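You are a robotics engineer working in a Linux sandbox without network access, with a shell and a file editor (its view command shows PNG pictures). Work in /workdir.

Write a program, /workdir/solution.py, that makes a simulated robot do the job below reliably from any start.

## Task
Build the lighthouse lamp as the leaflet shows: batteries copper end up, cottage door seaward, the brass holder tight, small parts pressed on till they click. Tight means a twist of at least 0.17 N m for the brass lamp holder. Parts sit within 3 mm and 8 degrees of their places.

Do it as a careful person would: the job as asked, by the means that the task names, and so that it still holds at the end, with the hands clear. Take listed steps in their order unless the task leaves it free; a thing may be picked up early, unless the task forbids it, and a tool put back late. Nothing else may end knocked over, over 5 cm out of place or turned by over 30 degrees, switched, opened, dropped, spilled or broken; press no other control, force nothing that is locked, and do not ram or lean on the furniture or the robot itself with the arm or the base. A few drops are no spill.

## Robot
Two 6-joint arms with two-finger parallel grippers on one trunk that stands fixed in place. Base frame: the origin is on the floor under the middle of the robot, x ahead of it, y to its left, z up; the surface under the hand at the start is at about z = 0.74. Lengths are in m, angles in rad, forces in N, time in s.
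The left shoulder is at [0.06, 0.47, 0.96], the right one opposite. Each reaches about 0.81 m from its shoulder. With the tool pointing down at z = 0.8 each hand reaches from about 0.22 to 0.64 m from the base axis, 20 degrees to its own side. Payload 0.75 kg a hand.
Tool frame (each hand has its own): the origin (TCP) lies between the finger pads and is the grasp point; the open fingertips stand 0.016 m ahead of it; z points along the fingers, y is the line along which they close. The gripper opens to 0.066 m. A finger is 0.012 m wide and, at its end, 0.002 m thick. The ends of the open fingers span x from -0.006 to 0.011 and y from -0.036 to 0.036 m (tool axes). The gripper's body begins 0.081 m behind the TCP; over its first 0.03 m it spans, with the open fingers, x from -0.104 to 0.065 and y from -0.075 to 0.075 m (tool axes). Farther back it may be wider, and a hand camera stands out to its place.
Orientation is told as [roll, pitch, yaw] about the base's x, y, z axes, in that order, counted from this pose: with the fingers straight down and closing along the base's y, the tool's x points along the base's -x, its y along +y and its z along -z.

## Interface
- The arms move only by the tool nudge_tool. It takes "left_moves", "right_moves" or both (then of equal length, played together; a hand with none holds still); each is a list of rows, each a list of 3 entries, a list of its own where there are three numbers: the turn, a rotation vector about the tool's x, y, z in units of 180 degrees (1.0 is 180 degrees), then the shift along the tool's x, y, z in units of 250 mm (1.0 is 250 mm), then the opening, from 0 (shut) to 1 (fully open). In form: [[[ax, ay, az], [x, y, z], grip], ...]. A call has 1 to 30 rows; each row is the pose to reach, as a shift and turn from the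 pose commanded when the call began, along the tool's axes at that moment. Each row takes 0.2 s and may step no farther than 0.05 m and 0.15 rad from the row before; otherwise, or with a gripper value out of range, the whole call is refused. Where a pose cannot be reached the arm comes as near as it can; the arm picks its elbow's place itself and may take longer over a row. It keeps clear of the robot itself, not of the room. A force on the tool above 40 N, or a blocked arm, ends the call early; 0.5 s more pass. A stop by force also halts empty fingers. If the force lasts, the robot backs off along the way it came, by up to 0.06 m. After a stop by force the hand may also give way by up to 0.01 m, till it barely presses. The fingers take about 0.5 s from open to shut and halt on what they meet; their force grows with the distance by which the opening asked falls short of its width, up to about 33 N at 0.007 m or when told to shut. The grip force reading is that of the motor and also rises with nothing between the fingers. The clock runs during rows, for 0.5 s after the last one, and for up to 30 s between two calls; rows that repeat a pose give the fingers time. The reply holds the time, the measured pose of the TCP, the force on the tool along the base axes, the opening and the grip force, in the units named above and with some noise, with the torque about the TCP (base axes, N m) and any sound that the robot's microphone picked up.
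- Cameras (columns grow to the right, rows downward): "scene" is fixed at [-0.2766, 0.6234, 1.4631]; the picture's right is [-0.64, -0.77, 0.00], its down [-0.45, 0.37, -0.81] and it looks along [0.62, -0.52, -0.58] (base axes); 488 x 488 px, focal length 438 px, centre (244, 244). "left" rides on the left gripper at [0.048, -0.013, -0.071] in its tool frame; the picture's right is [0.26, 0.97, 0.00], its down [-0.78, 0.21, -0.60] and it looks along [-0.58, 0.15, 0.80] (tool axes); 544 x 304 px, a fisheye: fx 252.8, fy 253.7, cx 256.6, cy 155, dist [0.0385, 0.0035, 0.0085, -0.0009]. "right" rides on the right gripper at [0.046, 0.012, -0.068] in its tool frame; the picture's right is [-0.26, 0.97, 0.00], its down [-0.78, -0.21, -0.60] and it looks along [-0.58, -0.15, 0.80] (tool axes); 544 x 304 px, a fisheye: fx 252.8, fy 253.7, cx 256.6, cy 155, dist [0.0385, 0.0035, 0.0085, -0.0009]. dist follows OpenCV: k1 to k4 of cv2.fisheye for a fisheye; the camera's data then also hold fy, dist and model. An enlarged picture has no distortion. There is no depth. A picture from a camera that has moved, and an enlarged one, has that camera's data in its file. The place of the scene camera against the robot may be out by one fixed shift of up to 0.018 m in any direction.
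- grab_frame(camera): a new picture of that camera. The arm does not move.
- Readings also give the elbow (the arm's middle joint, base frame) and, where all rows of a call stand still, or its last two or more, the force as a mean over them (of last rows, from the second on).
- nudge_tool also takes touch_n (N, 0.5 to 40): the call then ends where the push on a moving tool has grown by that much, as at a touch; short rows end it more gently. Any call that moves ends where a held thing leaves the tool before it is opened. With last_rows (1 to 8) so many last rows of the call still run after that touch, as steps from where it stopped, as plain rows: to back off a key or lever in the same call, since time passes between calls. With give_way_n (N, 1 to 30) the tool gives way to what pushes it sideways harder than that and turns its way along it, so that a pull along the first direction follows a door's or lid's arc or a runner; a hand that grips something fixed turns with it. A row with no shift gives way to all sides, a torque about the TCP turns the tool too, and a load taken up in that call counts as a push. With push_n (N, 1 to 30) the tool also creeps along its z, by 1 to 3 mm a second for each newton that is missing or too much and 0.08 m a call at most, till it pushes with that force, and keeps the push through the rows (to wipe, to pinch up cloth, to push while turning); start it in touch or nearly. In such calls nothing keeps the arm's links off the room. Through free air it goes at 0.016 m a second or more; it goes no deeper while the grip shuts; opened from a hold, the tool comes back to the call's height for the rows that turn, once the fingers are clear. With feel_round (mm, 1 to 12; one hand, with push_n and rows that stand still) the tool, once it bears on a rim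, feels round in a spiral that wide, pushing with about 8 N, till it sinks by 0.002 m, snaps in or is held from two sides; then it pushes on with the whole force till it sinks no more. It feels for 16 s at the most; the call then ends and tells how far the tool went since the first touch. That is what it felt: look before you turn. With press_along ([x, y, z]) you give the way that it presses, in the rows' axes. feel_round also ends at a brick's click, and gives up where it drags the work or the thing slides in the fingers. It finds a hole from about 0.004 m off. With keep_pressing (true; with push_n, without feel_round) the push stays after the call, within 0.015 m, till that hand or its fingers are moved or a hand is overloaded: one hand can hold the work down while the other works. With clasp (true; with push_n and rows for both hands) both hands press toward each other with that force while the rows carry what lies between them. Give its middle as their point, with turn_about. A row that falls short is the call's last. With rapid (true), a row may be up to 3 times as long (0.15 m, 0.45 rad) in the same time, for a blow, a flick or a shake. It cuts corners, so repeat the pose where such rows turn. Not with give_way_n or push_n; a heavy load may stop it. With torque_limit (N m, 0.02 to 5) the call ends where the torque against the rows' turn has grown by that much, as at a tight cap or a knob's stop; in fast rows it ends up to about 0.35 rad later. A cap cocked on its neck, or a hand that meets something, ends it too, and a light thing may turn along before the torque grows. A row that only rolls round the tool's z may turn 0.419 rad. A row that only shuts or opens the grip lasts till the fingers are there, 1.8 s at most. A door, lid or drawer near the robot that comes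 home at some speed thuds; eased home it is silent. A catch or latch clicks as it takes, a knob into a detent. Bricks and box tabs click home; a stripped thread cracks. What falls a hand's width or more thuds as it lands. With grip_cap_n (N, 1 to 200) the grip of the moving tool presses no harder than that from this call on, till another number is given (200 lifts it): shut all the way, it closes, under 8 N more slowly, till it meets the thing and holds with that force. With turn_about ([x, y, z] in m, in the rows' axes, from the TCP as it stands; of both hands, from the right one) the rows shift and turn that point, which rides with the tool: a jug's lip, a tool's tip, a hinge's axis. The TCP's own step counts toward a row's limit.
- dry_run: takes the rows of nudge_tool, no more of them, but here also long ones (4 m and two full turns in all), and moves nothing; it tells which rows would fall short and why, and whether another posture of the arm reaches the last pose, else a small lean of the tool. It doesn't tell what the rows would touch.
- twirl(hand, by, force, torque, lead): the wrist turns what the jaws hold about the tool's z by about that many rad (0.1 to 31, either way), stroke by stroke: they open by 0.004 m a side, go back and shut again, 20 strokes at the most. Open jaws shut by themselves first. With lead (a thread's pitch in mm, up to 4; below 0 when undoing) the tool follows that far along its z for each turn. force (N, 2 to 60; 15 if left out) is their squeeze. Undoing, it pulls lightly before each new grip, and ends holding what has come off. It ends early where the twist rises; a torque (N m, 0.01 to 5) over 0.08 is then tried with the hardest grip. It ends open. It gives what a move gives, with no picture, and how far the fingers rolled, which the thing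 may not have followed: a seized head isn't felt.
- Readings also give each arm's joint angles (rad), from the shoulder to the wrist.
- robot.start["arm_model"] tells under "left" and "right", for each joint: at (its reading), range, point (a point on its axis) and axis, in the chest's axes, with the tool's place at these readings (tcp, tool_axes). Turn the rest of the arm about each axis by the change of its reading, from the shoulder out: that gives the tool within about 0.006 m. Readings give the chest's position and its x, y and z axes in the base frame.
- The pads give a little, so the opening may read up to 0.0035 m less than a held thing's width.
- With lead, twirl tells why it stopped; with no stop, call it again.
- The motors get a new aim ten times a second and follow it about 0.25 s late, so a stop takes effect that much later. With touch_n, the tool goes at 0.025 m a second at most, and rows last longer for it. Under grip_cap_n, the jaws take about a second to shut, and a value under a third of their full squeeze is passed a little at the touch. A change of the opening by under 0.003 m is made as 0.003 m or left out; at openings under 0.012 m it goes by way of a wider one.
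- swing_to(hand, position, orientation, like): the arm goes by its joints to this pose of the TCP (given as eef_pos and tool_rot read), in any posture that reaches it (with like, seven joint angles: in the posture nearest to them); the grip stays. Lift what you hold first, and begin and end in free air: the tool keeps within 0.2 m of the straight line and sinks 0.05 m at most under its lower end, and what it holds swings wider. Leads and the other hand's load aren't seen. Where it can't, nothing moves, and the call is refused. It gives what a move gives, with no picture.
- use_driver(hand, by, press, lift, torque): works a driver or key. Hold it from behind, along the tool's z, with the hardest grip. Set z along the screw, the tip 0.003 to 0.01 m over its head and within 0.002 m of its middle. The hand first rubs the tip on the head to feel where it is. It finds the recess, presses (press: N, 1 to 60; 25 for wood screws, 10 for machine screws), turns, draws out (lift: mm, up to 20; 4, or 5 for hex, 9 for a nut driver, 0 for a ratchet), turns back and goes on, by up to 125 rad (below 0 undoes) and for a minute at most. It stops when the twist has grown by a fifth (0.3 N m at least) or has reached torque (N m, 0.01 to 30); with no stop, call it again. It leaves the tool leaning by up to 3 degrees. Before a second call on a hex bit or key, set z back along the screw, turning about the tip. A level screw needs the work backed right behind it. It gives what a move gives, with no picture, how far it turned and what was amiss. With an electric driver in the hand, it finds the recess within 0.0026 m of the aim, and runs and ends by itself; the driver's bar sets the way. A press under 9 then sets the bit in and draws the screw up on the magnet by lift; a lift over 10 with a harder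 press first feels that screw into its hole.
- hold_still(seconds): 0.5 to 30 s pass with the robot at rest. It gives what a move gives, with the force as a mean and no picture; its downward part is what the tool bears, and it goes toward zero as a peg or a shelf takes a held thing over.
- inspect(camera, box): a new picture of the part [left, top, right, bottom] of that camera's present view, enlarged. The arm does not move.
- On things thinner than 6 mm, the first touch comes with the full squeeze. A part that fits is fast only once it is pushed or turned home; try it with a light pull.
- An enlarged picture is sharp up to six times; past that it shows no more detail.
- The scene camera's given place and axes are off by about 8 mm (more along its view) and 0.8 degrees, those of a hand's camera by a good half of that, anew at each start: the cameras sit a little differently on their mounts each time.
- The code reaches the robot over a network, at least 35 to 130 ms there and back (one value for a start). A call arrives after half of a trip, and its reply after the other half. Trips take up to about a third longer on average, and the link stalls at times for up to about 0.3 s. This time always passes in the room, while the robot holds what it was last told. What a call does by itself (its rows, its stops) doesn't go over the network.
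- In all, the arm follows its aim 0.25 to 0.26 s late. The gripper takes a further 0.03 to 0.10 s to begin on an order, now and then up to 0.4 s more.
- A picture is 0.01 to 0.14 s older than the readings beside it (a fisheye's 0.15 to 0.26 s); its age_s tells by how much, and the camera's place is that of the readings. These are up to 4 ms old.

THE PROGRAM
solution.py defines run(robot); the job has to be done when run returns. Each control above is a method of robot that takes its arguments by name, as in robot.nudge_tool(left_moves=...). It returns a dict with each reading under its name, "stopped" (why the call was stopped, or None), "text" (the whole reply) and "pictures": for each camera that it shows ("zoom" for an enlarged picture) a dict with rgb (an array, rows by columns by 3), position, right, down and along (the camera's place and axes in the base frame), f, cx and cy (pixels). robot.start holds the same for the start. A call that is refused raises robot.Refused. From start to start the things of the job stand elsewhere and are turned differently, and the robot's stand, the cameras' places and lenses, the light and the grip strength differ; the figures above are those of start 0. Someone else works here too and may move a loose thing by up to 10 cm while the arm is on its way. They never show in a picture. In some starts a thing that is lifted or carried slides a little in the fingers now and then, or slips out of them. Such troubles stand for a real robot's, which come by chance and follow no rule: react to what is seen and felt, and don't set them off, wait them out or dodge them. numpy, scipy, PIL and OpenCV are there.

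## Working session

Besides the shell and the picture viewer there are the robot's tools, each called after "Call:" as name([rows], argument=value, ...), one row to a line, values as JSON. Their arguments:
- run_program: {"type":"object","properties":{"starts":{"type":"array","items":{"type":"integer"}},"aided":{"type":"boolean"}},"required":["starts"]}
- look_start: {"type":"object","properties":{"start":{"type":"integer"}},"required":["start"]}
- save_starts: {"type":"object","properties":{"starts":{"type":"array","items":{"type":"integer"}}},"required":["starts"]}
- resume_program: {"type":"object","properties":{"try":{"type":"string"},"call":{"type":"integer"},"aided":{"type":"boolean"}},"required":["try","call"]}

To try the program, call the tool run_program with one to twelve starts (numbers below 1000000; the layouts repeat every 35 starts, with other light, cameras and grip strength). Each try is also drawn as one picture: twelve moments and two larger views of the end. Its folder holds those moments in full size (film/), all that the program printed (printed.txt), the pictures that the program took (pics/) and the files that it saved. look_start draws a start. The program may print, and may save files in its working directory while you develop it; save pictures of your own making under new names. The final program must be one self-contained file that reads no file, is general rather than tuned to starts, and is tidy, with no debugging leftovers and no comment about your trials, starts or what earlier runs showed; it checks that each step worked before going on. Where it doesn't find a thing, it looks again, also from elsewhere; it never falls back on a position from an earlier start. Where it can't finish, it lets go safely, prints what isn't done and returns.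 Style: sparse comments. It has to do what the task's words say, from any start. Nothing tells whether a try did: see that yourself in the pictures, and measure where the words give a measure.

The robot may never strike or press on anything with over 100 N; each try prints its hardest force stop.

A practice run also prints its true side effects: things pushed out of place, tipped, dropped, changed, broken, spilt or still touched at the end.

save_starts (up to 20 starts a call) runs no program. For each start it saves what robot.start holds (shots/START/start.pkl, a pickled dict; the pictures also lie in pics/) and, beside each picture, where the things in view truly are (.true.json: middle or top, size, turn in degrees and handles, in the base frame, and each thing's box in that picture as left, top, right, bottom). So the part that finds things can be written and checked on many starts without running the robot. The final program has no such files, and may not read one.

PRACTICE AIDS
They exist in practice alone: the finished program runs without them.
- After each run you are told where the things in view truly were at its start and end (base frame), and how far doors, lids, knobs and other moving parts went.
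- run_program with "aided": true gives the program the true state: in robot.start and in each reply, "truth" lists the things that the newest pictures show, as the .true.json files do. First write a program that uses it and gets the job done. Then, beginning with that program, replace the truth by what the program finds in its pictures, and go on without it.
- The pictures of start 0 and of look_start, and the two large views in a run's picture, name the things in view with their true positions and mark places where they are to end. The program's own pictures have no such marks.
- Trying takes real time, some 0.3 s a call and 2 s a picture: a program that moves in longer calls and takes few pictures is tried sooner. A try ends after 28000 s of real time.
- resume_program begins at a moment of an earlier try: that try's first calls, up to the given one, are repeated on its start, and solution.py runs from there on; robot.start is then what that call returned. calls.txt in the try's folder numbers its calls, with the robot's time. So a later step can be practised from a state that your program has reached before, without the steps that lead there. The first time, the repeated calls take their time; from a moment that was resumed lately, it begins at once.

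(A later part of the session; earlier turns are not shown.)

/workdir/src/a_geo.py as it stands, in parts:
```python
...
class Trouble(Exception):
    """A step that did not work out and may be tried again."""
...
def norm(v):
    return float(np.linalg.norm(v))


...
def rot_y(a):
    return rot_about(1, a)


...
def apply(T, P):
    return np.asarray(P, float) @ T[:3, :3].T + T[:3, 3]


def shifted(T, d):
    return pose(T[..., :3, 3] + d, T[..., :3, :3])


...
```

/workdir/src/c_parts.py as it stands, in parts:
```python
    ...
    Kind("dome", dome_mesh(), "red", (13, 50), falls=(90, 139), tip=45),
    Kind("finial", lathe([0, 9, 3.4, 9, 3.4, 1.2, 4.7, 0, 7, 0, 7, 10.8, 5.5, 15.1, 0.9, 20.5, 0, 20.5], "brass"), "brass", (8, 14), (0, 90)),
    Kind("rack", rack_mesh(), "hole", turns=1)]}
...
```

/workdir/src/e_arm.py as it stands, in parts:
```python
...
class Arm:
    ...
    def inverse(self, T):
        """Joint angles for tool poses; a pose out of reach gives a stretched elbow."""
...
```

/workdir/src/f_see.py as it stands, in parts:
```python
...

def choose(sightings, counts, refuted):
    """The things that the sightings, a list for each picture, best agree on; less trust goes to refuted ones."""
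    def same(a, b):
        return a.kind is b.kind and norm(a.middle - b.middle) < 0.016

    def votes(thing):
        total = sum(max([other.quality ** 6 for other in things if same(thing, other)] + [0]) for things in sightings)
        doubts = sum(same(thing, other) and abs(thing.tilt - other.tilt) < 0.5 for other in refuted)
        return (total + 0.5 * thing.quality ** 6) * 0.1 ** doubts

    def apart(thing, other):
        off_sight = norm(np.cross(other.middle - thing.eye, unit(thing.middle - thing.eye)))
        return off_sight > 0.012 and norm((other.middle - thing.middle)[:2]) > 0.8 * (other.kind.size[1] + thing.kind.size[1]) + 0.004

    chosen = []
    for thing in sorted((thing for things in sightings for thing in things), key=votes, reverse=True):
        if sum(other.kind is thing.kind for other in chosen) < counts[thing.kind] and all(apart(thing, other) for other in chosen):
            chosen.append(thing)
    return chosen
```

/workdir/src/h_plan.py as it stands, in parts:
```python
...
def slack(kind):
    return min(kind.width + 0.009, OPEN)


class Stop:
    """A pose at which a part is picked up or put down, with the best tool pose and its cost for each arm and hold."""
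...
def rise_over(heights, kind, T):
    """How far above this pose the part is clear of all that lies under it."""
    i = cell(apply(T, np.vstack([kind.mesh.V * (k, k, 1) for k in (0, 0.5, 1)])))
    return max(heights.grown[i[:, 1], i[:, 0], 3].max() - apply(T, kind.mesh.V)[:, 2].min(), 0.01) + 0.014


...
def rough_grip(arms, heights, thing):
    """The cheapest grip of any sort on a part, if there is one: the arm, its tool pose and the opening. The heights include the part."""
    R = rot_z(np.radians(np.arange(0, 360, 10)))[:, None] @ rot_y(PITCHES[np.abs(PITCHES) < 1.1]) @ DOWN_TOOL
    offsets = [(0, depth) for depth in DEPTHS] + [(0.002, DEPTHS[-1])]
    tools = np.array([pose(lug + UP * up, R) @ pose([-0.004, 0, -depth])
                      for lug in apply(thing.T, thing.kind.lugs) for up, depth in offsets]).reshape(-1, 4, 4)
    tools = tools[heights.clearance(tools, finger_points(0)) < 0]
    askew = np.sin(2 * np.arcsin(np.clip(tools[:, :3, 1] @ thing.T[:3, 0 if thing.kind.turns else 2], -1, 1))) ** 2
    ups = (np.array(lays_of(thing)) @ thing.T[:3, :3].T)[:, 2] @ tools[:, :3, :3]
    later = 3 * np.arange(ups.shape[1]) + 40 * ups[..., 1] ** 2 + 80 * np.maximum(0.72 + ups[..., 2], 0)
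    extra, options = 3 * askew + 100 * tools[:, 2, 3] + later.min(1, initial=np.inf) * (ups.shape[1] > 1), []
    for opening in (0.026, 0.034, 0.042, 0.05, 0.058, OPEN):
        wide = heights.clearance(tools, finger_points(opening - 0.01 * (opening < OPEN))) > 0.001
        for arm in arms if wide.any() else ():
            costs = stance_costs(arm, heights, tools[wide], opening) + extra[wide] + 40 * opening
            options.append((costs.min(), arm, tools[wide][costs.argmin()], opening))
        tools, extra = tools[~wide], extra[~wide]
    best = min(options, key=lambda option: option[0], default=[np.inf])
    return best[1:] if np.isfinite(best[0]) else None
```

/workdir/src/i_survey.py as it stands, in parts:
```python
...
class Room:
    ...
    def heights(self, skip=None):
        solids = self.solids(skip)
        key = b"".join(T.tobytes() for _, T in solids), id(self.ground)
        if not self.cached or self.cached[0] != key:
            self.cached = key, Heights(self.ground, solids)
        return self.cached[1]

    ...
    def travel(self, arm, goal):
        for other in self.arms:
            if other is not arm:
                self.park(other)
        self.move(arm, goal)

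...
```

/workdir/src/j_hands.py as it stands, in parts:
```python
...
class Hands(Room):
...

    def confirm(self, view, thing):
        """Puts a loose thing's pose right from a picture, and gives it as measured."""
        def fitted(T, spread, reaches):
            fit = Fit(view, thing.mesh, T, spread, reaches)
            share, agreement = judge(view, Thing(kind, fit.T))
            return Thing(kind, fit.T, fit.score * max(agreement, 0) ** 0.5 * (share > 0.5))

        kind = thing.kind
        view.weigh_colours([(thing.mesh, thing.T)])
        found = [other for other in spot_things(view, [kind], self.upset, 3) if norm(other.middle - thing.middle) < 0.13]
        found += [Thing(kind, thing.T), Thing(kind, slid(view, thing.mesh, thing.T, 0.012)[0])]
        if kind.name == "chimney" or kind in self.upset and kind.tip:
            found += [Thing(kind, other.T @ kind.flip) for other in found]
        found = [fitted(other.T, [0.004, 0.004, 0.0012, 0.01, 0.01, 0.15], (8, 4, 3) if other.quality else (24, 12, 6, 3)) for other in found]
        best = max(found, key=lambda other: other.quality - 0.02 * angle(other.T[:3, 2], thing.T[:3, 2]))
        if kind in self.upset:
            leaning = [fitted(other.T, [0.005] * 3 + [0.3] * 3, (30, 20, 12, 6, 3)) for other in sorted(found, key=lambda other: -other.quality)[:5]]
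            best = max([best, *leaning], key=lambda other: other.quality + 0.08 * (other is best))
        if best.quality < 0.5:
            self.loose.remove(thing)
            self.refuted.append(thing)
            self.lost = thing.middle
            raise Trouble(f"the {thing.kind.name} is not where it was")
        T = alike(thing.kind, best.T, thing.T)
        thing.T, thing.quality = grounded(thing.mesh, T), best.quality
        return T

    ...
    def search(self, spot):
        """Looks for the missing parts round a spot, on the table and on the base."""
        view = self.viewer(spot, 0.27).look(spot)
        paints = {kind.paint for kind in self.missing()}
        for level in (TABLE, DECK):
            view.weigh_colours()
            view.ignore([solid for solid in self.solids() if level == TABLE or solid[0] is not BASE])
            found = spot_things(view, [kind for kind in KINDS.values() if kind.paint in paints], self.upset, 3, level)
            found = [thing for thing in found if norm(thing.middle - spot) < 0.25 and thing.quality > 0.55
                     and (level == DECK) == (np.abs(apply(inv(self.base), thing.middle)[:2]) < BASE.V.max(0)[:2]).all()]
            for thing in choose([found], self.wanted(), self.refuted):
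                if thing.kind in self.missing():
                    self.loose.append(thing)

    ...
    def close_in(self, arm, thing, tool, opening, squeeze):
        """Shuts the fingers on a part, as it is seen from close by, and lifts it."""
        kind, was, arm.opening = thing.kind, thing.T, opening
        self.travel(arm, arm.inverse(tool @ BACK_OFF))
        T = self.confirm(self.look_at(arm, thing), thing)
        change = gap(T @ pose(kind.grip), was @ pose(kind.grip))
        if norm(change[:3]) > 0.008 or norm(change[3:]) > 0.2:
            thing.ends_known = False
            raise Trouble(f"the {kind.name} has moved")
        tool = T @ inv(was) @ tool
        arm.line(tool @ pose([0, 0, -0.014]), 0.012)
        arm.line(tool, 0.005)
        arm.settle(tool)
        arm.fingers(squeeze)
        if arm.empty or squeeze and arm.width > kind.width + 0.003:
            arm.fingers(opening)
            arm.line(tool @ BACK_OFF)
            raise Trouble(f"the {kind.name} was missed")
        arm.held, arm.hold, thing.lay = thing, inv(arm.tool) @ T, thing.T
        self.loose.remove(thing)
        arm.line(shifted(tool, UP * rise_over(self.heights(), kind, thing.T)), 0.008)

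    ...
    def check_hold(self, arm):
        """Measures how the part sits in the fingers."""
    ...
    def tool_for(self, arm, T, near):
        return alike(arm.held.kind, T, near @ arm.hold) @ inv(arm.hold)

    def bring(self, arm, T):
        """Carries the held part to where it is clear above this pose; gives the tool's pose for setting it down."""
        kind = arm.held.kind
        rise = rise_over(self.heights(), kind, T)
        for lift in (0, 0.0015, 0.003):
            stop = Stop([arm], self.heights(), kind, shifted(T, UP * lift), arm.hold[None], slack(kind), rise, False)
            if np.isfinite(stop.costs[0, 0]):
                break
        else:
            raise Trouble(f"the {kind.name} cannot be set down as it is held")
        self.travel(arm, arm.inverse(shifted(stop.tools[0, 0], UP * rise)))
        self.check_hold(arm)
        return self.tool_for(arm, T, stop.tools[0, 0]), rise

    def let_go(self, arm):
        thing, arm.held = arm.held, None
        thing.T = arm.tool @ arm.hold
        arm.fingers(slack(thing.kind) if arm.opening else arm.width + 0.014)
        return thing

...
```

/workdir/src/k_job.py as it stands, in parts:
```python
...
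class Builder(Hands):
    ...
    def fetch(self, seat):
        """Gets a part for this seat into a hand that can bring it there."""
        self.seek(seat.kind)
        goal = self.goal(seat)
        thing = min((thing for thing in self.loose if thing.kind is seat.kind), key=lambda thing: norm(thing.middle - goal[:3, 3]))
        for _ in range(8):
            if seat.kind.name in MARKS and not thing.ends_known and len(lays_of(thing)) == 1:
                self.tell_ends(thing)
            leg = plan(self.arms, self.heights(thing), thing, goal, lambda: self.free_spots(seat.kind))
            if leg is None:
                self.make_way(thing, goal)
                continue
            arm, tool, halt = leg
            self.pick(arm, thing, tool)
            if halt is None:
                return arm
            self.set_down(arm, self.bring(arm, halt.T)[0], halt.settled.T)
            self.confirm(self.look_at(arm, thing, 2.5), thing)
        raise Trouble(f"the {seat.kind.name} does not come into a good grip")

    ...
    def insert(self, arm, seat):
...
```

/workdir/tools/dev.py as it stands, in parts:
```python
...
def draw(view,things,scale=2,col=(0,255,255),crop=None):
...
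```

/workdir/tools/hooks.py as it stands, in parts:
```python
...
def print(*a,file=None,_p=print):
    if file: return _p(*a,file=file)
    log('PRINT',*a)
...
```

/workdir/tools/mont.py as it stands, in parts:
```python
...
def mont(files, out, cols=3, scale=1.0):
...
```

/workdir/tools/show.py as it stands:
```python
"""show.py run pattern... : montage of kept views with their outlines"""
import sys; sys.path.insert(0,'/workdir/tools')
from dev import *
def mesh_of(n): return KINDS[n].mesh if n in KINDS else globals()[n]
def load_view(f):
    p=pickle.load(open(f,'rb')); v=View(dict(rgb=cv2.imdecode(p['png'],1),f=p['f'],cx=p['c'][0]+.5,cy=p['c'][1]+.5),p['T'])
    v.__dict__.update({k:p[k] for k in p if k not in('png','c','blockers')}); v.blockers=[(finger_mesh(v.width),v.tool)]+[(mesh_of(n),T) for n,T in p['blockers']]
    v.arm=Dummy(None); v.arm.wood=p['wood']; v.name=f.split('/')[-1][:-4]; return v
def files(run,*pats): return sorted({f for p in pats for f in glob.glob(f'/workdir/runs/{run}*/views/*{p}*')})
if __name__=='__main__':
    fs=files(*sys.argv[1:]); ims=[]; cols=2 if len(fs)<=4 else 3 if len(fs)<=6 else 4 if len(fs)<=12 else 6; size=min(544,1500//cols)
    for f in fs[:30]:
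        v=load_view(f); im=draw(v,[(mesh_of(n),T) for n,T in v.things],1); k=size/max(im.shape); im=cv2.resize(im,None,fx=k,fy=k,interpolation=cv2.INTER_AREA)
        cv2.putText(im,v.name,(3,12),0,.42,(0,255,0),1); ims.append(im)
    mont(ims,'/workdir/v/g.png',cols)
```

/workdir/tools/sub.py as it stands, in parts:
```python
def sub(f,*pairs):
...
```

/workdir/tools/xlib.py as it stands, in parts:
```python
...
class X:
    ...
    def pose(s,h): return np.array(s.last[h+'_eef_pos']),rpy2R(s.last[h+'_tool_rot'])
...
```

Call:
run_program(starts=[27,28,29,30,31,32])

```text
start 27: the program ran to its end; ended at 1693 s after 812 calls; force stops 0; side effects: light gallery on the floor; picture: runs/043_start27/film.png
truly, at the start (base frame, m): tower ring middle [0.464, 0.2, 0.754], turned -151.0 degrees; tower ring middle [0.354, -0.363, 0.754], turned -102.0 degrees; tower ring middle [0.598, 0.054, 0.754], turned 35.0 degrees; tower ring middle [0.267, -0.004, 0.754], turned 46.0 degrees; tower ring middle [0.322, -0.091, 0.754], turned 66.0 degrees; night light battery middle [0.407, -0.297, 0.765], turned 75.0 degrees; night light battery middle [0.596, -0.293, 0.765], turned 37.0 degrees; night light battery middle [0.594, -0.201, 0.765], turned -115.0 degrees; lighthouse gallery middle [0.547, 0.36, 0.749], turned 49.0 degrees; lantern glass middle [0.286, 0.155, 0.767], turned -130.0 degrees; lantern dome middle [0.363, 0.064, 0.759], turned 113.0 degrees; toy cottage middle [0.259, -0.396, 0.769], turned 81.0 degrees; cottage roof middle [0.462, -0.433, 0.758], turned -30.0 degrees; brass lamp holder middle [0.455, 0.015, 0.751], turned -152.0 degrees; night light bulb middle [0.546, -0.546, 0.748], turned 71.0 degrees; brass finial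 middle [0.304, -0.147, 0.747], turned 21.0 degrees
truly, at the end (base frame, m): tower ring middle [0.409, 0.476, 0.754], turned 31.0 degrees; tower ring middle [0.354, -0.363, 0.754], turned -102.0 degrees; tower ring middle [0.269, 0.078, 0.754], turned -179.0 degrees; tower ring middle [0.265, -0.005, 0.754], turned 47.0 degrees; tower ring middle [0.407, -0.487, 0.754], turned -22.0 degrees; night light battery middle [0.407, -0.297, 0.765], turned 75.0 degrees; night light battery middle [0.596, -0.293, 0.765], turned 37.0 degrees; night light battery middle [0.594, -0.201, 0.765], turned -115.0 degrees; lantern glass middle [0.351, 0.306, 0.767], turned 118.0 degrees; lantern dome middle [0.474, -0.564, 0.759], turned 116.0 degrees; toy cottage middle [0.321, -0.561, 0.769], turned -149.0 degrees; cottage roof middle [0.421, -0.365, 0.758], turned -63.0 degrees; brass lamp holder middle [0.348, -0.476, 0.751], turned -87.0 degrees; night light bulb middle [0.546, -0.546, 0.748], turned 71.0 degrees; brass finial middle [0.48, -0.451, 0.747], turned -5.0 degrees; toy buoy middle [0.643, -0.249, 0.748], turned -97.0 degrees

start 28: the program ran to its end; ended at 1845 s after 857 calls; force stops 0; side effects: none; picture: runs/043_start28/film.png
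truly, at the start (base frame, m): tower ring middle [0.357, 0.404, 0.754], turned -176.0 degrees; tower ring middle [0.446, 0.319, 0.754], turned -152.0 degrees; tower ring middle [0.311, 0.638, 0.754], turned -15.0 degrees; tower ring middle [0.567, 0.364, 0.754], turned 145.0 degrees; tower ring middle [0.251, 0.321, 0.754], turned -36.0 degrees; night light battery middle [0.504, 0.236, 0.765], turned -17.0 degrees; night light battery middle [0.504, -0.281, 0.765], turned -58.0 degrees; night light battery middle [0.28, -0.059, 0.765], turned -155.0 degrees; lighthouse gallery middle [0.557, 0.512, 0.749], turned 94.0 degrees; lantern glass middle [0.327, 0.502, 0.767], turned -77.0 degrees; lantern dome middle [0.477, 0.606, 0.759], turned -24.0 degrees; toy cottage middle [0.353, -0.123, 0.769], turned 3.0 degrees; cottage roof middle [0.359, -0.231, 0.758], turned -151.0 degrees; brass lamp holder middle [0.217, 0.138, 0.751], turned 142.0 degrees; night light bulb middle [0.509, 0.112, 0.748], turned 27.0 degrees; brass finial middle [0.22, 0.219, 0.747], turned -31.0 degrees
truly, at the end (base frame, m): tower ring middle [0.376, 0.419, 0.754], turned 64.0 degrees; tower ring middle [0.446, 0.319, 0.754], turned -152.0 degrees; tower ring middle [0.357, 0.313, 0.754], turned 14.0 degrees; tower ring middle [0.567, 0.364, 0.754], turned 145.0 degrees; tower ring middle [0.524, 0.377, 0.754], turned -153.0 degrees; night light battery middle [0.504, 0.236, 0.765], turned -17.0 degrees; night light battery middle [0.504, -0.281, 0.765], turned -58.0 degrees; night light battery middle [0.28, -0.059, 0.765], turned -155.0 degrees; lighthouse gallery middle [0.514, 0.476, 0.749], turned -144.0 degrees; lantern glass middle [0.345, 0.509, 0.767], turned -180.0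 degrees; lantern dome middle [0.275, 0.02, 0.759], turned 172.0 degrees; toy cottage middle [0.333, -0.125, 0.769], turned -15.0 degrees; cottage roof middle [0.412, -0.218, 0.758], turned -15.0 degrees; brass lamp holder middle [0.427, 0.485, 0.751], turned -143.0 degrees; night light bulb middle [0.509, 0.112, 0.748], turned 27.0 degrees; brass finial middle [0.274, 0.236, 0.747], turned 20.0 degrees

start 29: the program ran to its end; ended at 2014 s after 1041 calls; force stops 0; side effects: none; picture: runs/043_start29/film.png
truly, at the start (base frame, m): tower ring middle [0.231, 0.277, 0.754], turned 116.0 degrees; tower ring middle [0.549, 0.048, 0.754], turned 110.0 degrees; tower ring middle [0.487, 0.155, 0.754], turned -7.0 degrees; tower ring middle [0.559, 0.472, 0.754], turned 96.0 degrees; tower ring middle [0.63, 0.299, 0.754], turned 70.0 degrees; night light battery middle [0.489, -0.44, 0.765], turned -5.0 degrees; night light battery middle [0.437, -0.162, 0.765], turned -152.0 degrees; night light battery middle [0.538, -0.113, 0.765], turned 50.0 degrees; lighthouse gallery middle [0.492, 0.241, 0.749], turned 18.0 degrees; lantern glass middle [0.285, 0.362, 0.767], turned 5.0 degrees; lantern dome middle [0.514, 0.363, 0.759], turned 80.0 degrees; toy cottage middle [0.62, -0.326, 0.769], turned 2.0 degrees; cottage roof middle [0.396, -0.415, 0.758], turned 118.0 degrees; brass lamp holder middle [0.386, 0.369, 0.751], turned 66.0 degrees; night light bulb middle [0.199, -0.186, 0.748], turned -115.0 degrees; brass finial middle [0.339, -0.177, 0.747], turned 65.0 degrees
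truly, at the end (base frame, m): tower ring middle [0.362, 0.211, 0.754], turned -51.0 degrees; tower ring middle [0.549, 0.048, 0.754], turned 110.0 degrees; tower ring middle [0.387, -0.356, 0.754], turned -176.0 degrees; tower ring middle [0.559, 0.472, 0.754], turned 96.0 degrees; tower ring middle [0.288, 0.351, 0.754], turned 160.0 degrees; night light battery middle [0.363, -0.535, 0.765], turned -20.0 degrees; night light battery middle [0.438, -0.161, 0.765], turned -152.0 degrees; night light battery middle [0.538, -0.113, 0.765], turned 50.0 degrees; lighthouse gallery middle [0.333, 0.453, 0.749], turned 78.0 degrees; lantern glass middle [0.418, 0.373, 0.767], turned -3.0 degrees; lantern dome middle [0.481, 0.533, 0.759], turned 61.0 degrees; toy cottage middle [0.326, -0.436, 0.769], turned 90.0 degrees; cottage roof middle [0.435, -0.497, 0.758], turned 120.0 degrees; brass lamp holder middle [0.361, 0.299, 0.751], turned -177.0 degrees; night light bulb middle [0.199, -0.186, 0.748], turned -115.0 degrees; brass finial middle [0.306, -0.335, 0.747], turned 179.0 degrees

start 30: the program ran to its end; ended at 1602 s after 770 calls; force stops 0; side effects: none; picture: runs/043_start30/film.png
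truly, at the start (base frame, m): tower ring middle [0.524, 0.173, 0.754], turned -121.0 degrees; tower ring middle [0.594, 0.063, 0.754], turned 55.0 degrees; tower ring middle [0.408, 0.385, 0.754], turned -87.0 degrees; tower ring middle [0.612, 0.152, 0.754], turned -55.0 degrees; tower ring middle [0.543, 0.253, 0.754], turned -89.0 degrees; night light battery middle [0.501, -0.509, 0.765], turned 36.0 degrees; night light battery middle [0.49, -0.349, 0.765], turned -103.0 degrees; night light battery middle [0.573, -0.122, 0.765], turned -36.0 degrees; lighthouse gallery middle [0.667, 0.241, 0.749], turned -73.0 degrees; lantern glass middle [0.552, 0.328, 0.767], turned -154.0 degrees; lantern dome middle [0.325, 0.183, 0.759], turned 171.0 degrees; toy cottage middle [0.717, -0.371, 0.769], turned -92.0 degrees; cottage roof middle [0.444, -0.441, 0.758], turned 174.0 degrees; brass lamp holder middle [0.385, 0.246, 0.751], turned 7.0 degrees; night light bulb middle [0.614, -0.127, 0.748], turned 57.0 degrees; brass finial middle [0.387, 0.133, 0.747], turned -21.0 degrees
truly, at the end (base frame, m):

start 31: the program ran to its end; ended at 2036 s after 999 calls; force stops 0; side effects: light dome on the floor; picture: runs/043_start31/film.png
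truly, at the start (base frame, m): tower ring middle [0.611, 0.44, 0.754], turned 122.0 degrees; tower ring middle [0.712, 0.271, 0.754], turned -104.0 degrees; tower ring middle [0.531, 0.222, 0.754], turned 72.0 degrees; tower ring middle [0.431, 0.202, 0.754], turned 156.0 degrees; tower ring middle [0.346, 0.339, 0.754], turned -117.0 degrees; night light battery middle [0.529, -0.283, 0.765], turned 112.0 degrees; night light battery middle [0.529, -0.37, 0.765], turned 90.0 degrees; night light battery middle [0.456, -0.403, 0.765], turned -90.0 degrees; lighthouse gallery middle [0.342, 0.159, 0.749], turned -31.0 degrees; lantern glass middle [0.44, 0.382, 0.767], turned -160.0 degrees; lantern dome middle [0.561, 0.321, 0.759], turned 33.0 degrees; toy cottage middle [0.637, 0.089, 0.769], turned 151.0 degrees; cottage roof middle [0.325, -0.151, 0.758], turned 95.0 degrees; brass lamp holder middle [0.353, 0.083, 0.751], turned -132.0 degrees; night light bulb middle [0.366, -0.315, 0.748], turned 76.0 degrees; brass finial middle [0.361, 0.031, 0.747], turned 15.0 degrees
truly, at the end (base frame, m):

start 32: the program ran to its end; ended at 2166 s after 1133 calls; force stops 0; side effects: light gallery on the floor; picture: runs/043_start32/film.png
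truly, at the start (base frame, m): tower ring middle [0.397, 0.274, 0.754], turned 135.0 degrees; tower ring middle [0.306, 0.335, 0.754], turned -89.0 degrees; tower ring middle [0.307, 0.07, 0.754], turned -158.0 degrees; tower ring middle [0.619, 0.025, 0.754], turned 122.0 degrees; tower ring middle [0.592, 0.257, 0.754], turned -71.0 degrees; night light battery middle [0.344, -0.15, 0.765], turned 66.0 degrees; night light battery middle [0.577, -0.145, 0.765], turned 174.0 degrees; night light battery middle [0.629, -0.367, 0.765], turned -1.0 degrees; lighthouse gallery middle [0.616, 0.405, 0.749], turned 165.0 degrees; lantern glass middle [0.478, 0.439, 0.767], turned -96.0 degrees; lantern dome middle [0.275, 0.469, 0.759], turned 56.0 degrees; toy cottage middle [0.296, -0.263, 0.769], turned -141.0 degrees; cottage roof middle [0.429, -0.401, 0.758], turned -178.0 degrees; brass lamp holder middle [0.576, 0.482, 0.751], turned -146.0 degrees; night light bulb middle [0.424, -0.174, 0.748], turned -136.0 degrees; brass finial middle [0.345, 0.201, 0.747], turned 131.0 degrees
truly, at the end (base frame, m):
```

```bash
cd /workdir && cat > tools/drops.py <<'E'
import sys,glob,re
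for d in sorted(glob.glob(f'/workdir/runs/{sys.argv[1]}*')):
    print('==',d[-11:]); cur=None
    for l in open(d+'/log.txt'):
        w=l.split(); t=' '.join(w[1:])
        if t.startswith('TOSSED'): cur=[w[0]]
        elif t.startswith('RESULT'): print(' ',t[7:],'|',' '.join(cur or [])[:int(sys.argv[2]) if sys.argv[2:] else 300]); cur=None
        elif t.startswith(('END','Traceback')) or 'Error' in t: print(' ',t[:200])
        elif cur is None:
            if t.startswith('PRINT'): print('    (pre)',w[0],t[15:])
        elif t.startswith('SOUGHT'): cur.append('S'+str(re.findall(r'\], (\d+), (?:np.float64\()?([\d.]+)',t)).replace("'",'').replace(' ',''))
        elif t.startswith('PLAN'):
            m=re.search(r'\] (\d+) (?:NONE|\w+ lean (-?\d+) halt (None|\(.*\], (\d+)\)))',t); cur.append(f"P{m[1]}>"+('x' if m[2] is None else m[4] or 'G'))
        elif t.startswith('HAUL'): cur.append('H' if 'None' not in t else 'H-')
        elif t.startswith('PRINT'): cur.append('!'+w[0]+':'+' '.join(w[-3:]))
E
python3 tools/drops.py 043
```

```text
== 043_start27
  holder True 14 calls | 112 S[(91,0.63)] P91>G
  gallery False 159 calls | 148 S[(90,0.68)] P90>x H !223:where it was. !299:to be found. !301:to be found. !303:to be found. !305:to be found. !307:to be found.
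  ring 43 True 12 calls | 322 S[(0,0.75)] P0>G
  dome True 13 calls | 355 S[(0,0.76)] P0>G
  boat True 24 calls | 388 S[(1,0.91)] P1>x H P0>G
  glass True 15 calls | 434 S[(90,0.61)] P90>G
  ring 59 True 76 calls | 470 S[(179,0.91)] P179>95 !481:it is held. P180>95 !497:it is held. P179>95 !513:it is held. P179>95 P97>G
    (pre) 561 the right arm was held up.
  roof True 13 calls | 578 S[(0,0.9)] P0>G
    (pre) 593 the right arm was held up.
    (pre) 611 the left arm was held up.
  ring 51 True 40 calls | 630 S[(95,0.71)] P95>x H P95>95 P96>G
  finial True 18 calls | 695 S[(90,0.9)] P90>G
  cottage True 65 calls | 737 S[(91,0.86)] P91>x H P90>90 P90>0 P0>G
  END 1947 s real 277 s cpu 580 MB
== 043_start28
  holder True 27 calls | 112 S[(90,0.9)] P90>G !122:was held up. S[(90,0.78)] P90>G
  ring 51 False 97 calls | 161 S[(179,0.89)] P179>95 !173:it is held. P179>95 !190:it is held. P179>95 !209:it is held. P179>95 !226:it is held. P179>95 !242:it is held. P179>95 !258:it is held.
  cottage True 118 calls | 285 S[(90,0.98)] P90>x H P179>90 P90>G
  dome True 12 calls | 426 S[(0,0.95)] P0>G
  finial True 13 calls | 457 S[(90,0.85)] P90>G
  roof True 13 calls | 507 S[(0,0.79)] P0>G
  glass True 11 calls | 540 S[(0,0.79)] P0>G
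  ring 59 True 12 calls | 572 S[(0,0.91)] P0>G
  ring 43 False 65 calls | 607 S[(179,0.65)] P179>95 !623:43 was missed. P179>95 !633:43 was missed. P179>95 !642:43 was missed. P179>95 !654:43 was missed. P179>95 !663:43 was missed. P179>95 !672:43 was missed.
  gallery True 82 calls | 688 S[(1,0.9)] P1>G
  boat True 58 calls | 790 S[(81,0.89)] P81>x H P80>x H P81>x H P1>G
  END 2068 s real 331 s cpu 561 MB
== 043_start29
  boat True 139 calls | 125 S[(180,0.94)] P180>x H P179>x H !223:was held up. S[(123,0.6)] P123>x H P81>x H P0>G
  finial True 120 calls | 284 S[(0,0.88)] P0>G !360:finial has moved. P89>90 !364:finial has moved. P111>x H P111>x H P111>G
  roof True 13 calls | 428 S[(0,0.87)] P0>G
  holder False 164 calls | 462 S[(180,0.91)] P180>90 !544:it is held. P179>90 !560:it is held. P179>90 !577:it is held. P180>90 !594:it is held. P179>90 !610:it is held. P180>90 !626:it is held.
  gallery True 13 calls | 650 S[(0,0.79)] P0>G
  dome True 112 calls | 686 S[(139,0.9)] P139>x H P139>90 P90>G
  glass True 15 calls | 819 S[(90,0.63)] P90>G
  ring 59 True 29 calls | 856 S[(179,0.77)] P179>95 P96>G
  ring 51 True 15 calls | 908 S[(0,0.81)] P0>G
  ring 43 True 12 calls | 946 S[(1,0.83)] P1>G
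  cottage True 49 calls | 983 S[(90,0.68)] P90>90 !993:cottage has moved. P90>x H P90>x H P90>G
  END 2304 s real 344 s cpu 606 MB
== 043_start30
  ring 43 True 13 calls | 111 S[(0,0.86)] P0>G
  gallery True 16 calls | 144 S[(0,0.9)] P0>G
  ring 59 False 104 calls | 180 S[(179,0.9)] P179>95 !193:it is held. P180>95 !210:it is held. P179>95 !227:it is held. P180>95 !247:it is held. P179>95 !267:it is held. P180>95 !284:it is held.
  boat True 94 calls | 307 S[(81,0.93)] P81>x H P0>G
  glass True 13 calls | 422 S[(90,0.85)] P90>G
  dome True 15 calls | 455 S[(0,0.93)] P0>G
  cottage True 33 calls | 509 S[(90,0.76)] P90>0 P0>G
  ring 51 True 80 calls | 563 S[(179,0.91)] P179>95 !577:it is held. P180>95 !594:it is held. P180>95 !610:it is held. P179>95 P96>G
  finial True 13 calls | 662 S[(90,0.92)] P90>G
  roof True 11 calls | 697 S[(0,0.94)] P0>G
  holder True 31 calls | 730 S[(180,0.83)] P180>90 P91>G
  END 1821 s real 269 s cpu 579 MB
== 043_start31
  ring 43 True 16 calls | 111 S[(0,0.74)] P0>G
  ring 51 True 64 calls | 149 S[(179,0.89)] P179>95 !161:it is held. P180>95 !181:it is held. P179>95 P96>G
  ring 59 False 111 calls | 232 S[(179,0.9)] P179>95 P180>95 !261:it is held. P180>95 !278:it is held. P179>95 !294:it is held. P180>95 !310:it is held. P180>95 !327:it is held. P180>95 !343:it is held.
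  glass True 24 calls | 365 S[(90,0.59)] P90>x H P90>G
  finial True 12 calls | 411 S[(0,0.94)] P0>G
  holder False 167 calls | 443 S[(180,0.87)] P180>90 !525:it is held. P180>90 !541:it is held. P180>90 !557:it is held. P179>90 !575:it is held. P180>90 !591:it is held. P180>90 !610:it is held.
  roof True 11 calls | 632 S[(0,0.71)] P0>G
  boat True 93 calls | 665 S[(180,0.86)] P180>x H !678:was held up. S[(179,0.85)] P179>x H P83>x H P81>x H P82>x H P81>x H P0>G
    (pre) 778 the cottage was missed.
    (pre) 782 the cottage has moved.
    (pre) 790 the buoy has moved.
  cottage not tossed | 
  dome False 153 calls | 805 !880:to be found. !950:to be found. !952:to be found. !954:to be found. !956:to be found. !958:to be found.
  gallery True 15 calls | 975 S[(179,0.74)] P179>90 !981:gallery has moved. P0>G
  END 2384 s real 387 s cpu 561 MB
== 043_start32
  roof True 12 calls | 113 S[(0,0.8)] P0>G
  glass True 24 calls | 146 S[(92,0.63)] P92>G !156:glass has moved. P90>G
  ring 51 True 100 calls | 191 S[(94,0.89)] P94>95 P96>G
  ring 59 True 62 calls | 310 S[(179,0.8)] P179>95 !321:it is held. P179>95 !340:it is held. P179>95 P96>G
  boat True 121 calls | 392 S[(180,0.81)] P180>x H !472:was held up. S[(82,0.87)] P82>x H P81>x H P1>G
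  gallery False 210 calls | 537 S[(89,0.46)] P89>x H- H P89>x H- H P89>x H- H P89>x H- H P89>x H- !672:to its place. S[(90,0.48)] P90>x H- !739:to its place. !741:to be found. !743:to be found. !745:to be found. !747:to be found.
  holder True 47 calls | 765 S[(179,0.84)] P179>90 !778:it is held. P179>90 P90>G
  ring 43 True 27 calls | 835 S[(95,0.86)] P95>x H P95>G
  dome True 27 calls | 884 S[(139,0.88)] P139>90 P90>G
    (pre) 922 the finial has moved.
  finial True 16 calls | 950 S[(90,0.91)] P90>G
  cottage True 133 calls | 990 S[(90,1.0)] P90>x H P90>90 P90>0 P0>G
  END 2433 s real 371 s cpu 579 MB
```

```bash
cd /workdir && for a in "27 561" "27 593" "27 611" "28 122" "29 223" "31 678" "32 472"; do set -- $a; echo "== $a"; grep -v "base 0\|PRINT" runs/043_start$1/log.txt | awk -v n=$2 '$1<=n && $1>=n-12' | tail -5 | cut -c1-200; done; echo; awk '$1>=607 && $1<=625' runs/043_start28/log.txt | cut -c1-170;  echo; awk '$1>=768 && $1<=792' runs/043_start31/log.txt | cut -c1-190
```

```text
== 27 561
554 CHECKPOINT 0 ring 59 t 1136.8
554 PLAN roof [462.0, -438.0, 759.0] 1 right lean 7 halt None 0.0s
557   refit roof 0.91 [0.1, -0.3, -0.1] [-0.4, 0.4, -0.0] up [-0. -0.  1.]
561    REPLY nudge_tool stopped in row 6 (right hand): the held thing left the tool; the commanded pose is now the measured one stopped in row 6 (right hand): the held thing left the tool; the command
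561   TROUBLE in line : the right arm was held up
== 27 593
591 RESULT roof True 13 calls
592   hold 0.91 735 w 55.1 [-0.0, -0.0, -0.0] [0.0, 0.0, 0.0] at [3.2, 0.3, 12.8] lean 7
592   UNLOAD roof w 55.1
593    REPLY nudge_tool stopped in row 7 (right hand): the held thing left the tool; the commanded pose is now the measured one stopped in row 7 (right hand): the held thing left the tool; the command
593   TROUBLE in unload : the right arm was held up
== 27 611
599 PLAN ring 51 [604.0, 47.0, 754.0] 0 left lean 45 halt None 0.2s
602   refit ring 51 0.93 [-0.6, -0.9, 0.6] [-0.2, -0.2, -0.0] up [0. 0. 1.]
609     line z 47.3 err [-1.1, 0.6, -2.7] [0.2, 0.4, 0.0] [3.0, -2.0, -3.0]
610   hold 0.95 557 w 46.7 [-0.1, 0.4, 0.6] [-0.1, -0.1, -0.2] at [3.0, 0.4, 10.3] lean 45
611    REPLY nudge_tool stopped in row 6 (left hand): the held thing left the tool; the commanded pose is now the measured one stopped in row 6 (left hand): the held thing left the tool; the commanded
== 28 122
116   SOUGHT [('holder', [403.0, 325.0, 752.0], 90, np.float64(0.9))] missing []
116 PLAN holder [403.0, 325.0, 752.0] 90 left lean -38 halt None 0.1s
118   refit holder 0.89 [-1.1, 0.3, 0.1] [0.2, -0.4, 0.6] up [-1.    0.   -0.01]
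122    REPLY nudge_tool stopped in row 5 (left hand): the held thing left the tool; the commanded pose is now the measured one stopped in row 5 (left hand): the held thing left the tool; the commanded
122   TROUBLE in line : the left arm was held up
== 29 223
216   refit boat 0.82 [-0.2, -0.5, -1.8] [0.9, -0.8, 0.5] up [-0.   -0.01 -1.  ]
222     line z 45.9 err [0.1, 0.5, 1.8] [0.0, -0.3, 0.0] [3.0, -1.0, -3.0]
222   UNLOAD boat w 14.8
223    REPLY nudge_tool stopped in row 18 (left hand): the held thing left the tool; the commanded pose is now the measured one stopped in row 18 (left hand): the held thing left the tool; the command
223   TROUBLE in unload : the left arm was held up
== 31 678
671 PLAN boat [405.0, -131.0, 750.0] 180 NONE 0.7s
671 HAUL boat [405.0, -131.0, 750.0] 180 ('right', 'lean', -15, 'closing', array([1.  , 0.07, 0.01]), 'at', [0.0, -2.0, 17.0], 0.066) 0.8s
673   refit boat 0.85 [2.2, -0.0, 1.6] [-0.4, 0.4, 0.5] up [-0.    0.01 -1.  ]
678    REPLY nudge_tool stopped in row 3 (right hand): the held thing left the tool; the commanded pose is now the measured one stopped in row 3 (right hand): the held thing left the tool; the command
678   TROUBLE in line : the right arm was held up
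== 32 472
466 PLAN boat [264.0, -597.0, 750.0] 180 NONE 1.2s
466 HAUL boat [264.0, -597.0, 750.0] 180 ('right', 'lean', -23, 'closing', array([1.  , 0.09, 0.01]), 'at', [0.0, -3.0, 16.0], 0.066) 1.0s
468   refit boat 0.77 [-0.3, -0.2, 1.5] [-0.3, -0.4, 0.8] up [-0.  0. -1.]
472    REPLY nudge_tool stopped in row 3 (right hand): the held thing left the tool; the commanded pose is now the measured one stopped in row 3 (right hand): the held thing left the tool; the command
472   TROUBLE in line : the right arm was held up

607 TOSSED ring 43 [486.0, 416.0, 834.0] tilt 58
609   base 0.92 793 [-0.0, -0.4, -0.0] [-0.0, 0.0, 0.0]
615   SOUGHT [('ring 43', [361.0, 316.0, 754.0], 179, np.float64(0.65))] missing []
615 PLAN ring 43 [361.0, 316.0, 754.0] 179 left lean -37 halt ([486.0, 430.0], 95) 6.9s
617   refit ring 43 0.62 [0.4, -0.3, -1.3] [1.0, 1.4, -0.0] up [ 0.01  0.   -1.  ]
623 PRINT Setback: the ring 43 was missed.
625   base 0.97 834 [-0.2, 0.3, 0.1] [0.0, 0.1, -0.1]
625 PLAN ring 43 [361.0, 316.0, 754.0] 179 left lean -38 halt ([486.0, 430.0], 95) 6.4s

768   refit cottage 0.95 [2.0, -4.3, 1.0] [0.2, 0.2, -0.1] up [-0. -0.  1.]
768 PLAN cottage [641.0, 83.0, 769.0] 0 NONE 0.0s
768 HAUL cottage [641.0, 83.0, 769.0] 0 ('left', 'lean', -30, 'closing', array([0.5 , 0.87, 0.  ]), 'at', [29.0, -16.0, 21.0], 0.066) 1.5s
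771   refit cottage 0.85 [-0.5, 2.2, 1.0] [-0.5, 0.3, 0.1] up [-0.    0.01  1.  ]
778 PRINT Setback: the cottage was missed.
780   base 0.96 887 [-0.6, 0.5, 0.1] [-0.0, 0.1, 0.0]
780 PLAN cottage [641.0, 85.0, 770.0] 0 NONE 0.0s
780 HAUL cottage [641.0, 85.0, 770.0] 0 ('left', 'lean', -30, 'closing', array([ 0.5 ,  0.87, -0.01]), 'at', [30.0, -17.0, 24.0], 0.066) 1.4s
782   refit cottage 0.91 [14.3, -14.9, 0.7] [0.3, -0.0, 7.3] up [-0.  0.  1.]
782 PRINT Setback: the cottage has moved.
784   base 0.96 882 [0.1, -0.1, 0.1] [-0.0, 0.1, -0.0]
787   refit cottage 0.98 [1.1, -2.9, 1.7] [0.3, -0.2, 0.0] up [-0. -0.  1.]
787 PLAN cottage [656.0, 67.0, 769.0] 0 NONE 0.0s
787 HAUL buoy [527.0, 147.0, 750.0] 90 ('left', 'lean', 0, 'closing', array([ 0.  , -1.  , -0.04]), 'at', [7.0, 0.0, 15.0], 0.034) 0.4s
790   refit buoy 1.0 [-1.8, -0.7, 2.5] [13.0, -14.4, 7.8] up [-0.94  0.02 -0.34]
790 PRINT Setback: the buoy has moved.
790 RESULT cottage not tossed
792   base 0.95 691 [0.3, 0.3, 0.1] [0.0, 0.1, 0.0]
792 PLAN dome [566.0, 320.0, 759.0] 0 left lean 22 halt None 0.2s
```

```bash
cd /workdir && awk '$1>=148 && $1<=224' runs/043_start27/log.txt | cut -c1-190; echo;  awk '$1>=537 && $1<=640' runs/043_start32/log.txt | grep -v "line z"| head -24| cut -c1-190; awk '$1>=160 && $1<=174' runs/043_start28/log.txt | cut -c1-170
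```

```text
148 TOSSED gallery [420.0, 470.0, 818.0] tilt 62
150   base 0.96 786 [0.5, -1.2, 0.4] [-0.1, -0.1, -0.0]
221   SOUGHT [('gallery', [201.0, -376.0, 768.0], 90, np.float64(0.68))] missing []
221 PLAN gallery [201.0, -376.0, 768.0] 90 NONE 0.1s
221 HAUL gallery [201.0, -376.0, 768.0] 90 ('right', 'lean', -15, 'closing', array([-0.  , -1.  ,  0.01]), 'at', [1.0, 0.0, 10.0], 0.066) 0.4s
223   TROUBLE in confirm : the gallery is not where it was
223 PRINT Setback: the gallery is not where it was.

537 TOSSED gallery [498.0, 526.0, 836.0] tilt 80
539   base 0.97 871 [0.5, -0.4, -0.3] [0.1, -0.1, 0.1]
610   SOUGHT [('gallery', [202.0, 410.0, 768.0], 89, np.float64(0.46))] missing []
610 PLAN gallery [202.0, 410.0, 768.0] 89 NONE 0.1s
610 HAUL gallery [202.0, 410.0, 768.0] 89 None 0.4s
610 HAUL dome [284.0, 468.0, 759.0] 0 ('left', 'lean', -15, 'closing', array([-0.09,  1.  ,  0.  ]), 'at', [-2.0, -0.0, 7.0], 0.066) 1.0s
613   refit dome 0.98 [0.2, -2.0, -0.6] [-0.1, -0.1, 0.0] up [-0.   -0.01  1.  ]
619   UNLOAD dome w 48.5
626   refit dome 0.95 [0.2, -0.1, -0.7] [0.2, 0.1, -0.0] up [-0. -0.  1.]
626 PLAN gallery [202.0, 410.0, 768.0] 89 NONE 0.1s
626 HAUL gallery [202.0, 410.0, 768.0] 89 None 0.5s
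626 HAUL ring 55 [312.0, 332.0, 754.0] 0 ('left', 'lean', -15, 'closing', array([0.49, 0.87, 0.  ]), 'at', [-2.0, 1.0, 4.0], 0.066) 1.2s
628   refit ring 55 0.99 [0.1, -0.8, 0.3] [0.3, -0.4, 0.0] up [0. 0. 1.]
633   UNLOAD ring 55 w 52.7
640   refit ring 55 0.97 [-1.9, -0.6, -0.5] [-0.4, -0.1, -0.0] up [-0. -0.  1.]
640 PLAN gallery [202.0, 410.0, 768.0] 89 NONE 0.1s
640 HAUL gallery [202.0, 410.0, 768.0] 89 None 0.4s
640 HAUL ring 47 [620.0, 15.0, 754.0] 0 ('left', 'lean', 53, 'closing', array([ 0.85,  0.53, -0.01]), 'at', [2.0, -2.0, 13.0], 0.066) 0.4s
160     line z 116.0 err [1.1, -0.6, 0.1] [0.1, 0.0, -0.2] [3.0, 1.0, -2.0]
161 TOSSED ring 51 [486.0, 418.0, 826.0] tilt 68
164   base 0.97 735 [-0.2, -0.2, 0.0] [-0.0, 0.1, -0.1]
166   SOUGHT [('ring 51', [437.0, 386.0, 754.0], 179, np.float64(0.89))] missing []
166 PLAN ring 51 [437.0, 386.0, 754.0] 179 left lean -36 halt ([393.0, 572.0], 95) 9.0s
168   refit ring 51 0.9 [0.5, 0.7, -0.1] [-1.7, 0.4, 0.0] up [ 0.01 -0.01 -1.  ]
172     line z 41.5 err [-0.4, -0.4, 0.4] [-0.2, 0.2, -0.2] [3.0, 0.0, -3.0]
173   hold 0.86 757 w 45.8 [0.2, 0.2, 0.9] [0.6, -0.2, 0.6] at [3.7, 0.2, 7.3] lean -38
173 PRINT Setback: the ring 51 cannot be set down as it is held.
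174     line z 65.9 err [-0.5, 0.1, 0.4] [0.1, 0.1, 0.3] [3.0, 0.0, -3.0]
174   UNLOAD ring 51 w 45.8
```

```bash
cd /workdir && python3 - <<'E'
import sys; sys.path.insert(0,'tools')
from sub import sub
sub('j_hands.py',
('    def bring(','    def let_go('),
'''    def bring(self, arm, T, pitches=()):
        """Carries the held part to where it is clear above this pose, or one pitched by so much if need be.
        Gives the tool's pose for setting it down."""
        kind, grip = arm.held.kind, pose(apply(arm.hold, arm.held.kind.grip))
        rise = rise_over(self.heights(), kind, T)
        for lift, pitch in [(0, 0), (0.0015, 0), (0.003, 0)] + [(0.002 + 0.02 * abs(pitch), pitch) for pitch in pitches]:
            hold = grip @ pose(R=rot_y(pitch)) @ inv(grip) @ arm.hold
            stop = Stop([arm], self.heights(), kind, shifted(T, UP * lift), hold[None], slack(kind), rise, False)
            if np.isfinite(stop.costs[0, 0]):
                break
        else:
            raise Trouble(f"the {kind.name} cannot be set down as it is held")
        self.travel(arm, arm.inverse(shifted(stop.tools[0, 0], UP * rise)))
        self.check_hold(arm)
        return stop.tools[0, 0] if pitch else self.tool_for(arm, T, stop.tools[0, 0]), rise

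''',
'''            self.loose.remove(thing)
            self.refuted.append(thing)
            self.lost = thing.middle
            raise Trouble(f"the {thing.kind.name} is not where it was")''',
'''            self.refute(thing, "is not where it was")''',
'''    def confirm(self''','''    def refute(self, thing, why):
        """Gives up what is believed of a loose thing, so that it is looked for again."""
        self.loose.remove(thing)
        self.refuted.append(thing)
        self.lost = thing.middle
        raise Trouble(f"the {thing.kind.name} {why}")

    def confirm(self''',
'''            raise Trouble(f"the {kind.name} was missed")''','''            self.refute(thing, "was missed")''',
'''and thing.quality > 0.55
''','''and thing.quality > 0.55 and doubts(thing, self.refuted) < 2
''')
sub('k_job.py',
'''            self.loose.remove(thing)
            self.refuted.append(thing)
            raise Trouble(f"the {thing.kind.name} cannot be brought to its place")''','''            self.refute(thing, "cannot be brought to its place")''',
'self.bring(arm, halt.T)[0]','self.bring(arm, halt.T, (0.08, -0.08, 0.17, -0.17))[0]')
sub('f_see.py',
'''def choose(sightings, counts, refuted):
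    """The things that the sightings, a list for each picture, best agree on; less trust goes to refuted ones."""
    def same(a, b):
        return a.kind is b.kind and norm(a.middle - b.middle) < 0.016

''','''def same(a, b):
    return a.kind is b.kind and norm(a.middle - b.middle) < 0.016


def doubts(thing, refuted):
    return sum(same(thing, other) and abs(thing.tilt - other.tilt) < 0.5 for other in refuted)


def choose(sightings, counts, refuted):
    """The things that the sightings, a list for each picture, best agree on; less trust goes to refuted ones."""
''',
'''        doubts = sum(same(thing, other) and abs(thing.tilt - other.tilt) < 0.5 for other in refuted)
''','','0.1 ** doubts','0.1 ** doubts(thing, refuted)')
sub('h_plan.py',
'''    askew = np.sin(2 * np.arcsin(np.clip(tools[:, :3, 1] @ thing.T[:3, 0 if thing.kind.turns else 2], -1, 1))) ** 2
''','''    askew = np.sin(2 * np.arcsin(np.clip(tools[:, :3, 1] @ thing.T[:3, 0 if thing.kind.turns else 2], -1, 1))) ** 2
    tools, askew = tools[askew < 0.2], askew[askew < 0.2]
''')
sub('c_parts.py','''"brass", (8, 14), (0, 90)),''','''"brass", (8, 14), (0, 90),
         falls=(110,), tip=20),''')
E
python3 tools/build.py; python3 - <<'E'
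import sys; sys.path.insert(0,'/workdir/tools')
from show import *
ims=[]
for f in files('043','finalgallery','finalring','finalholder','finalcottage','finaldome','finalglass'):
    v=load_view(f); im=draw(v,[(mesh_of(n),T) for n,T in v.things],1); k=190/max(im.shape); im=cv2.resize(im,None,fx=k,fy=k,interpolation=cv2.INTER_AREA); im=cv2.copyMakeBorder(im,0,190-im.shape[0],0,190-im.shape[1],0)
    cv2.putText(im,f.split('start')[1][:2]+' '+v.name[10:],(3,12),0,.42,(0,255,0),1); ims.append((v.name[10:],im))
mont([i for _,i in sorted(ims,key=lambda a:a[0])],'/workdir/v/g.png',8)
E
```

```text
1959 lines, longest 157
```

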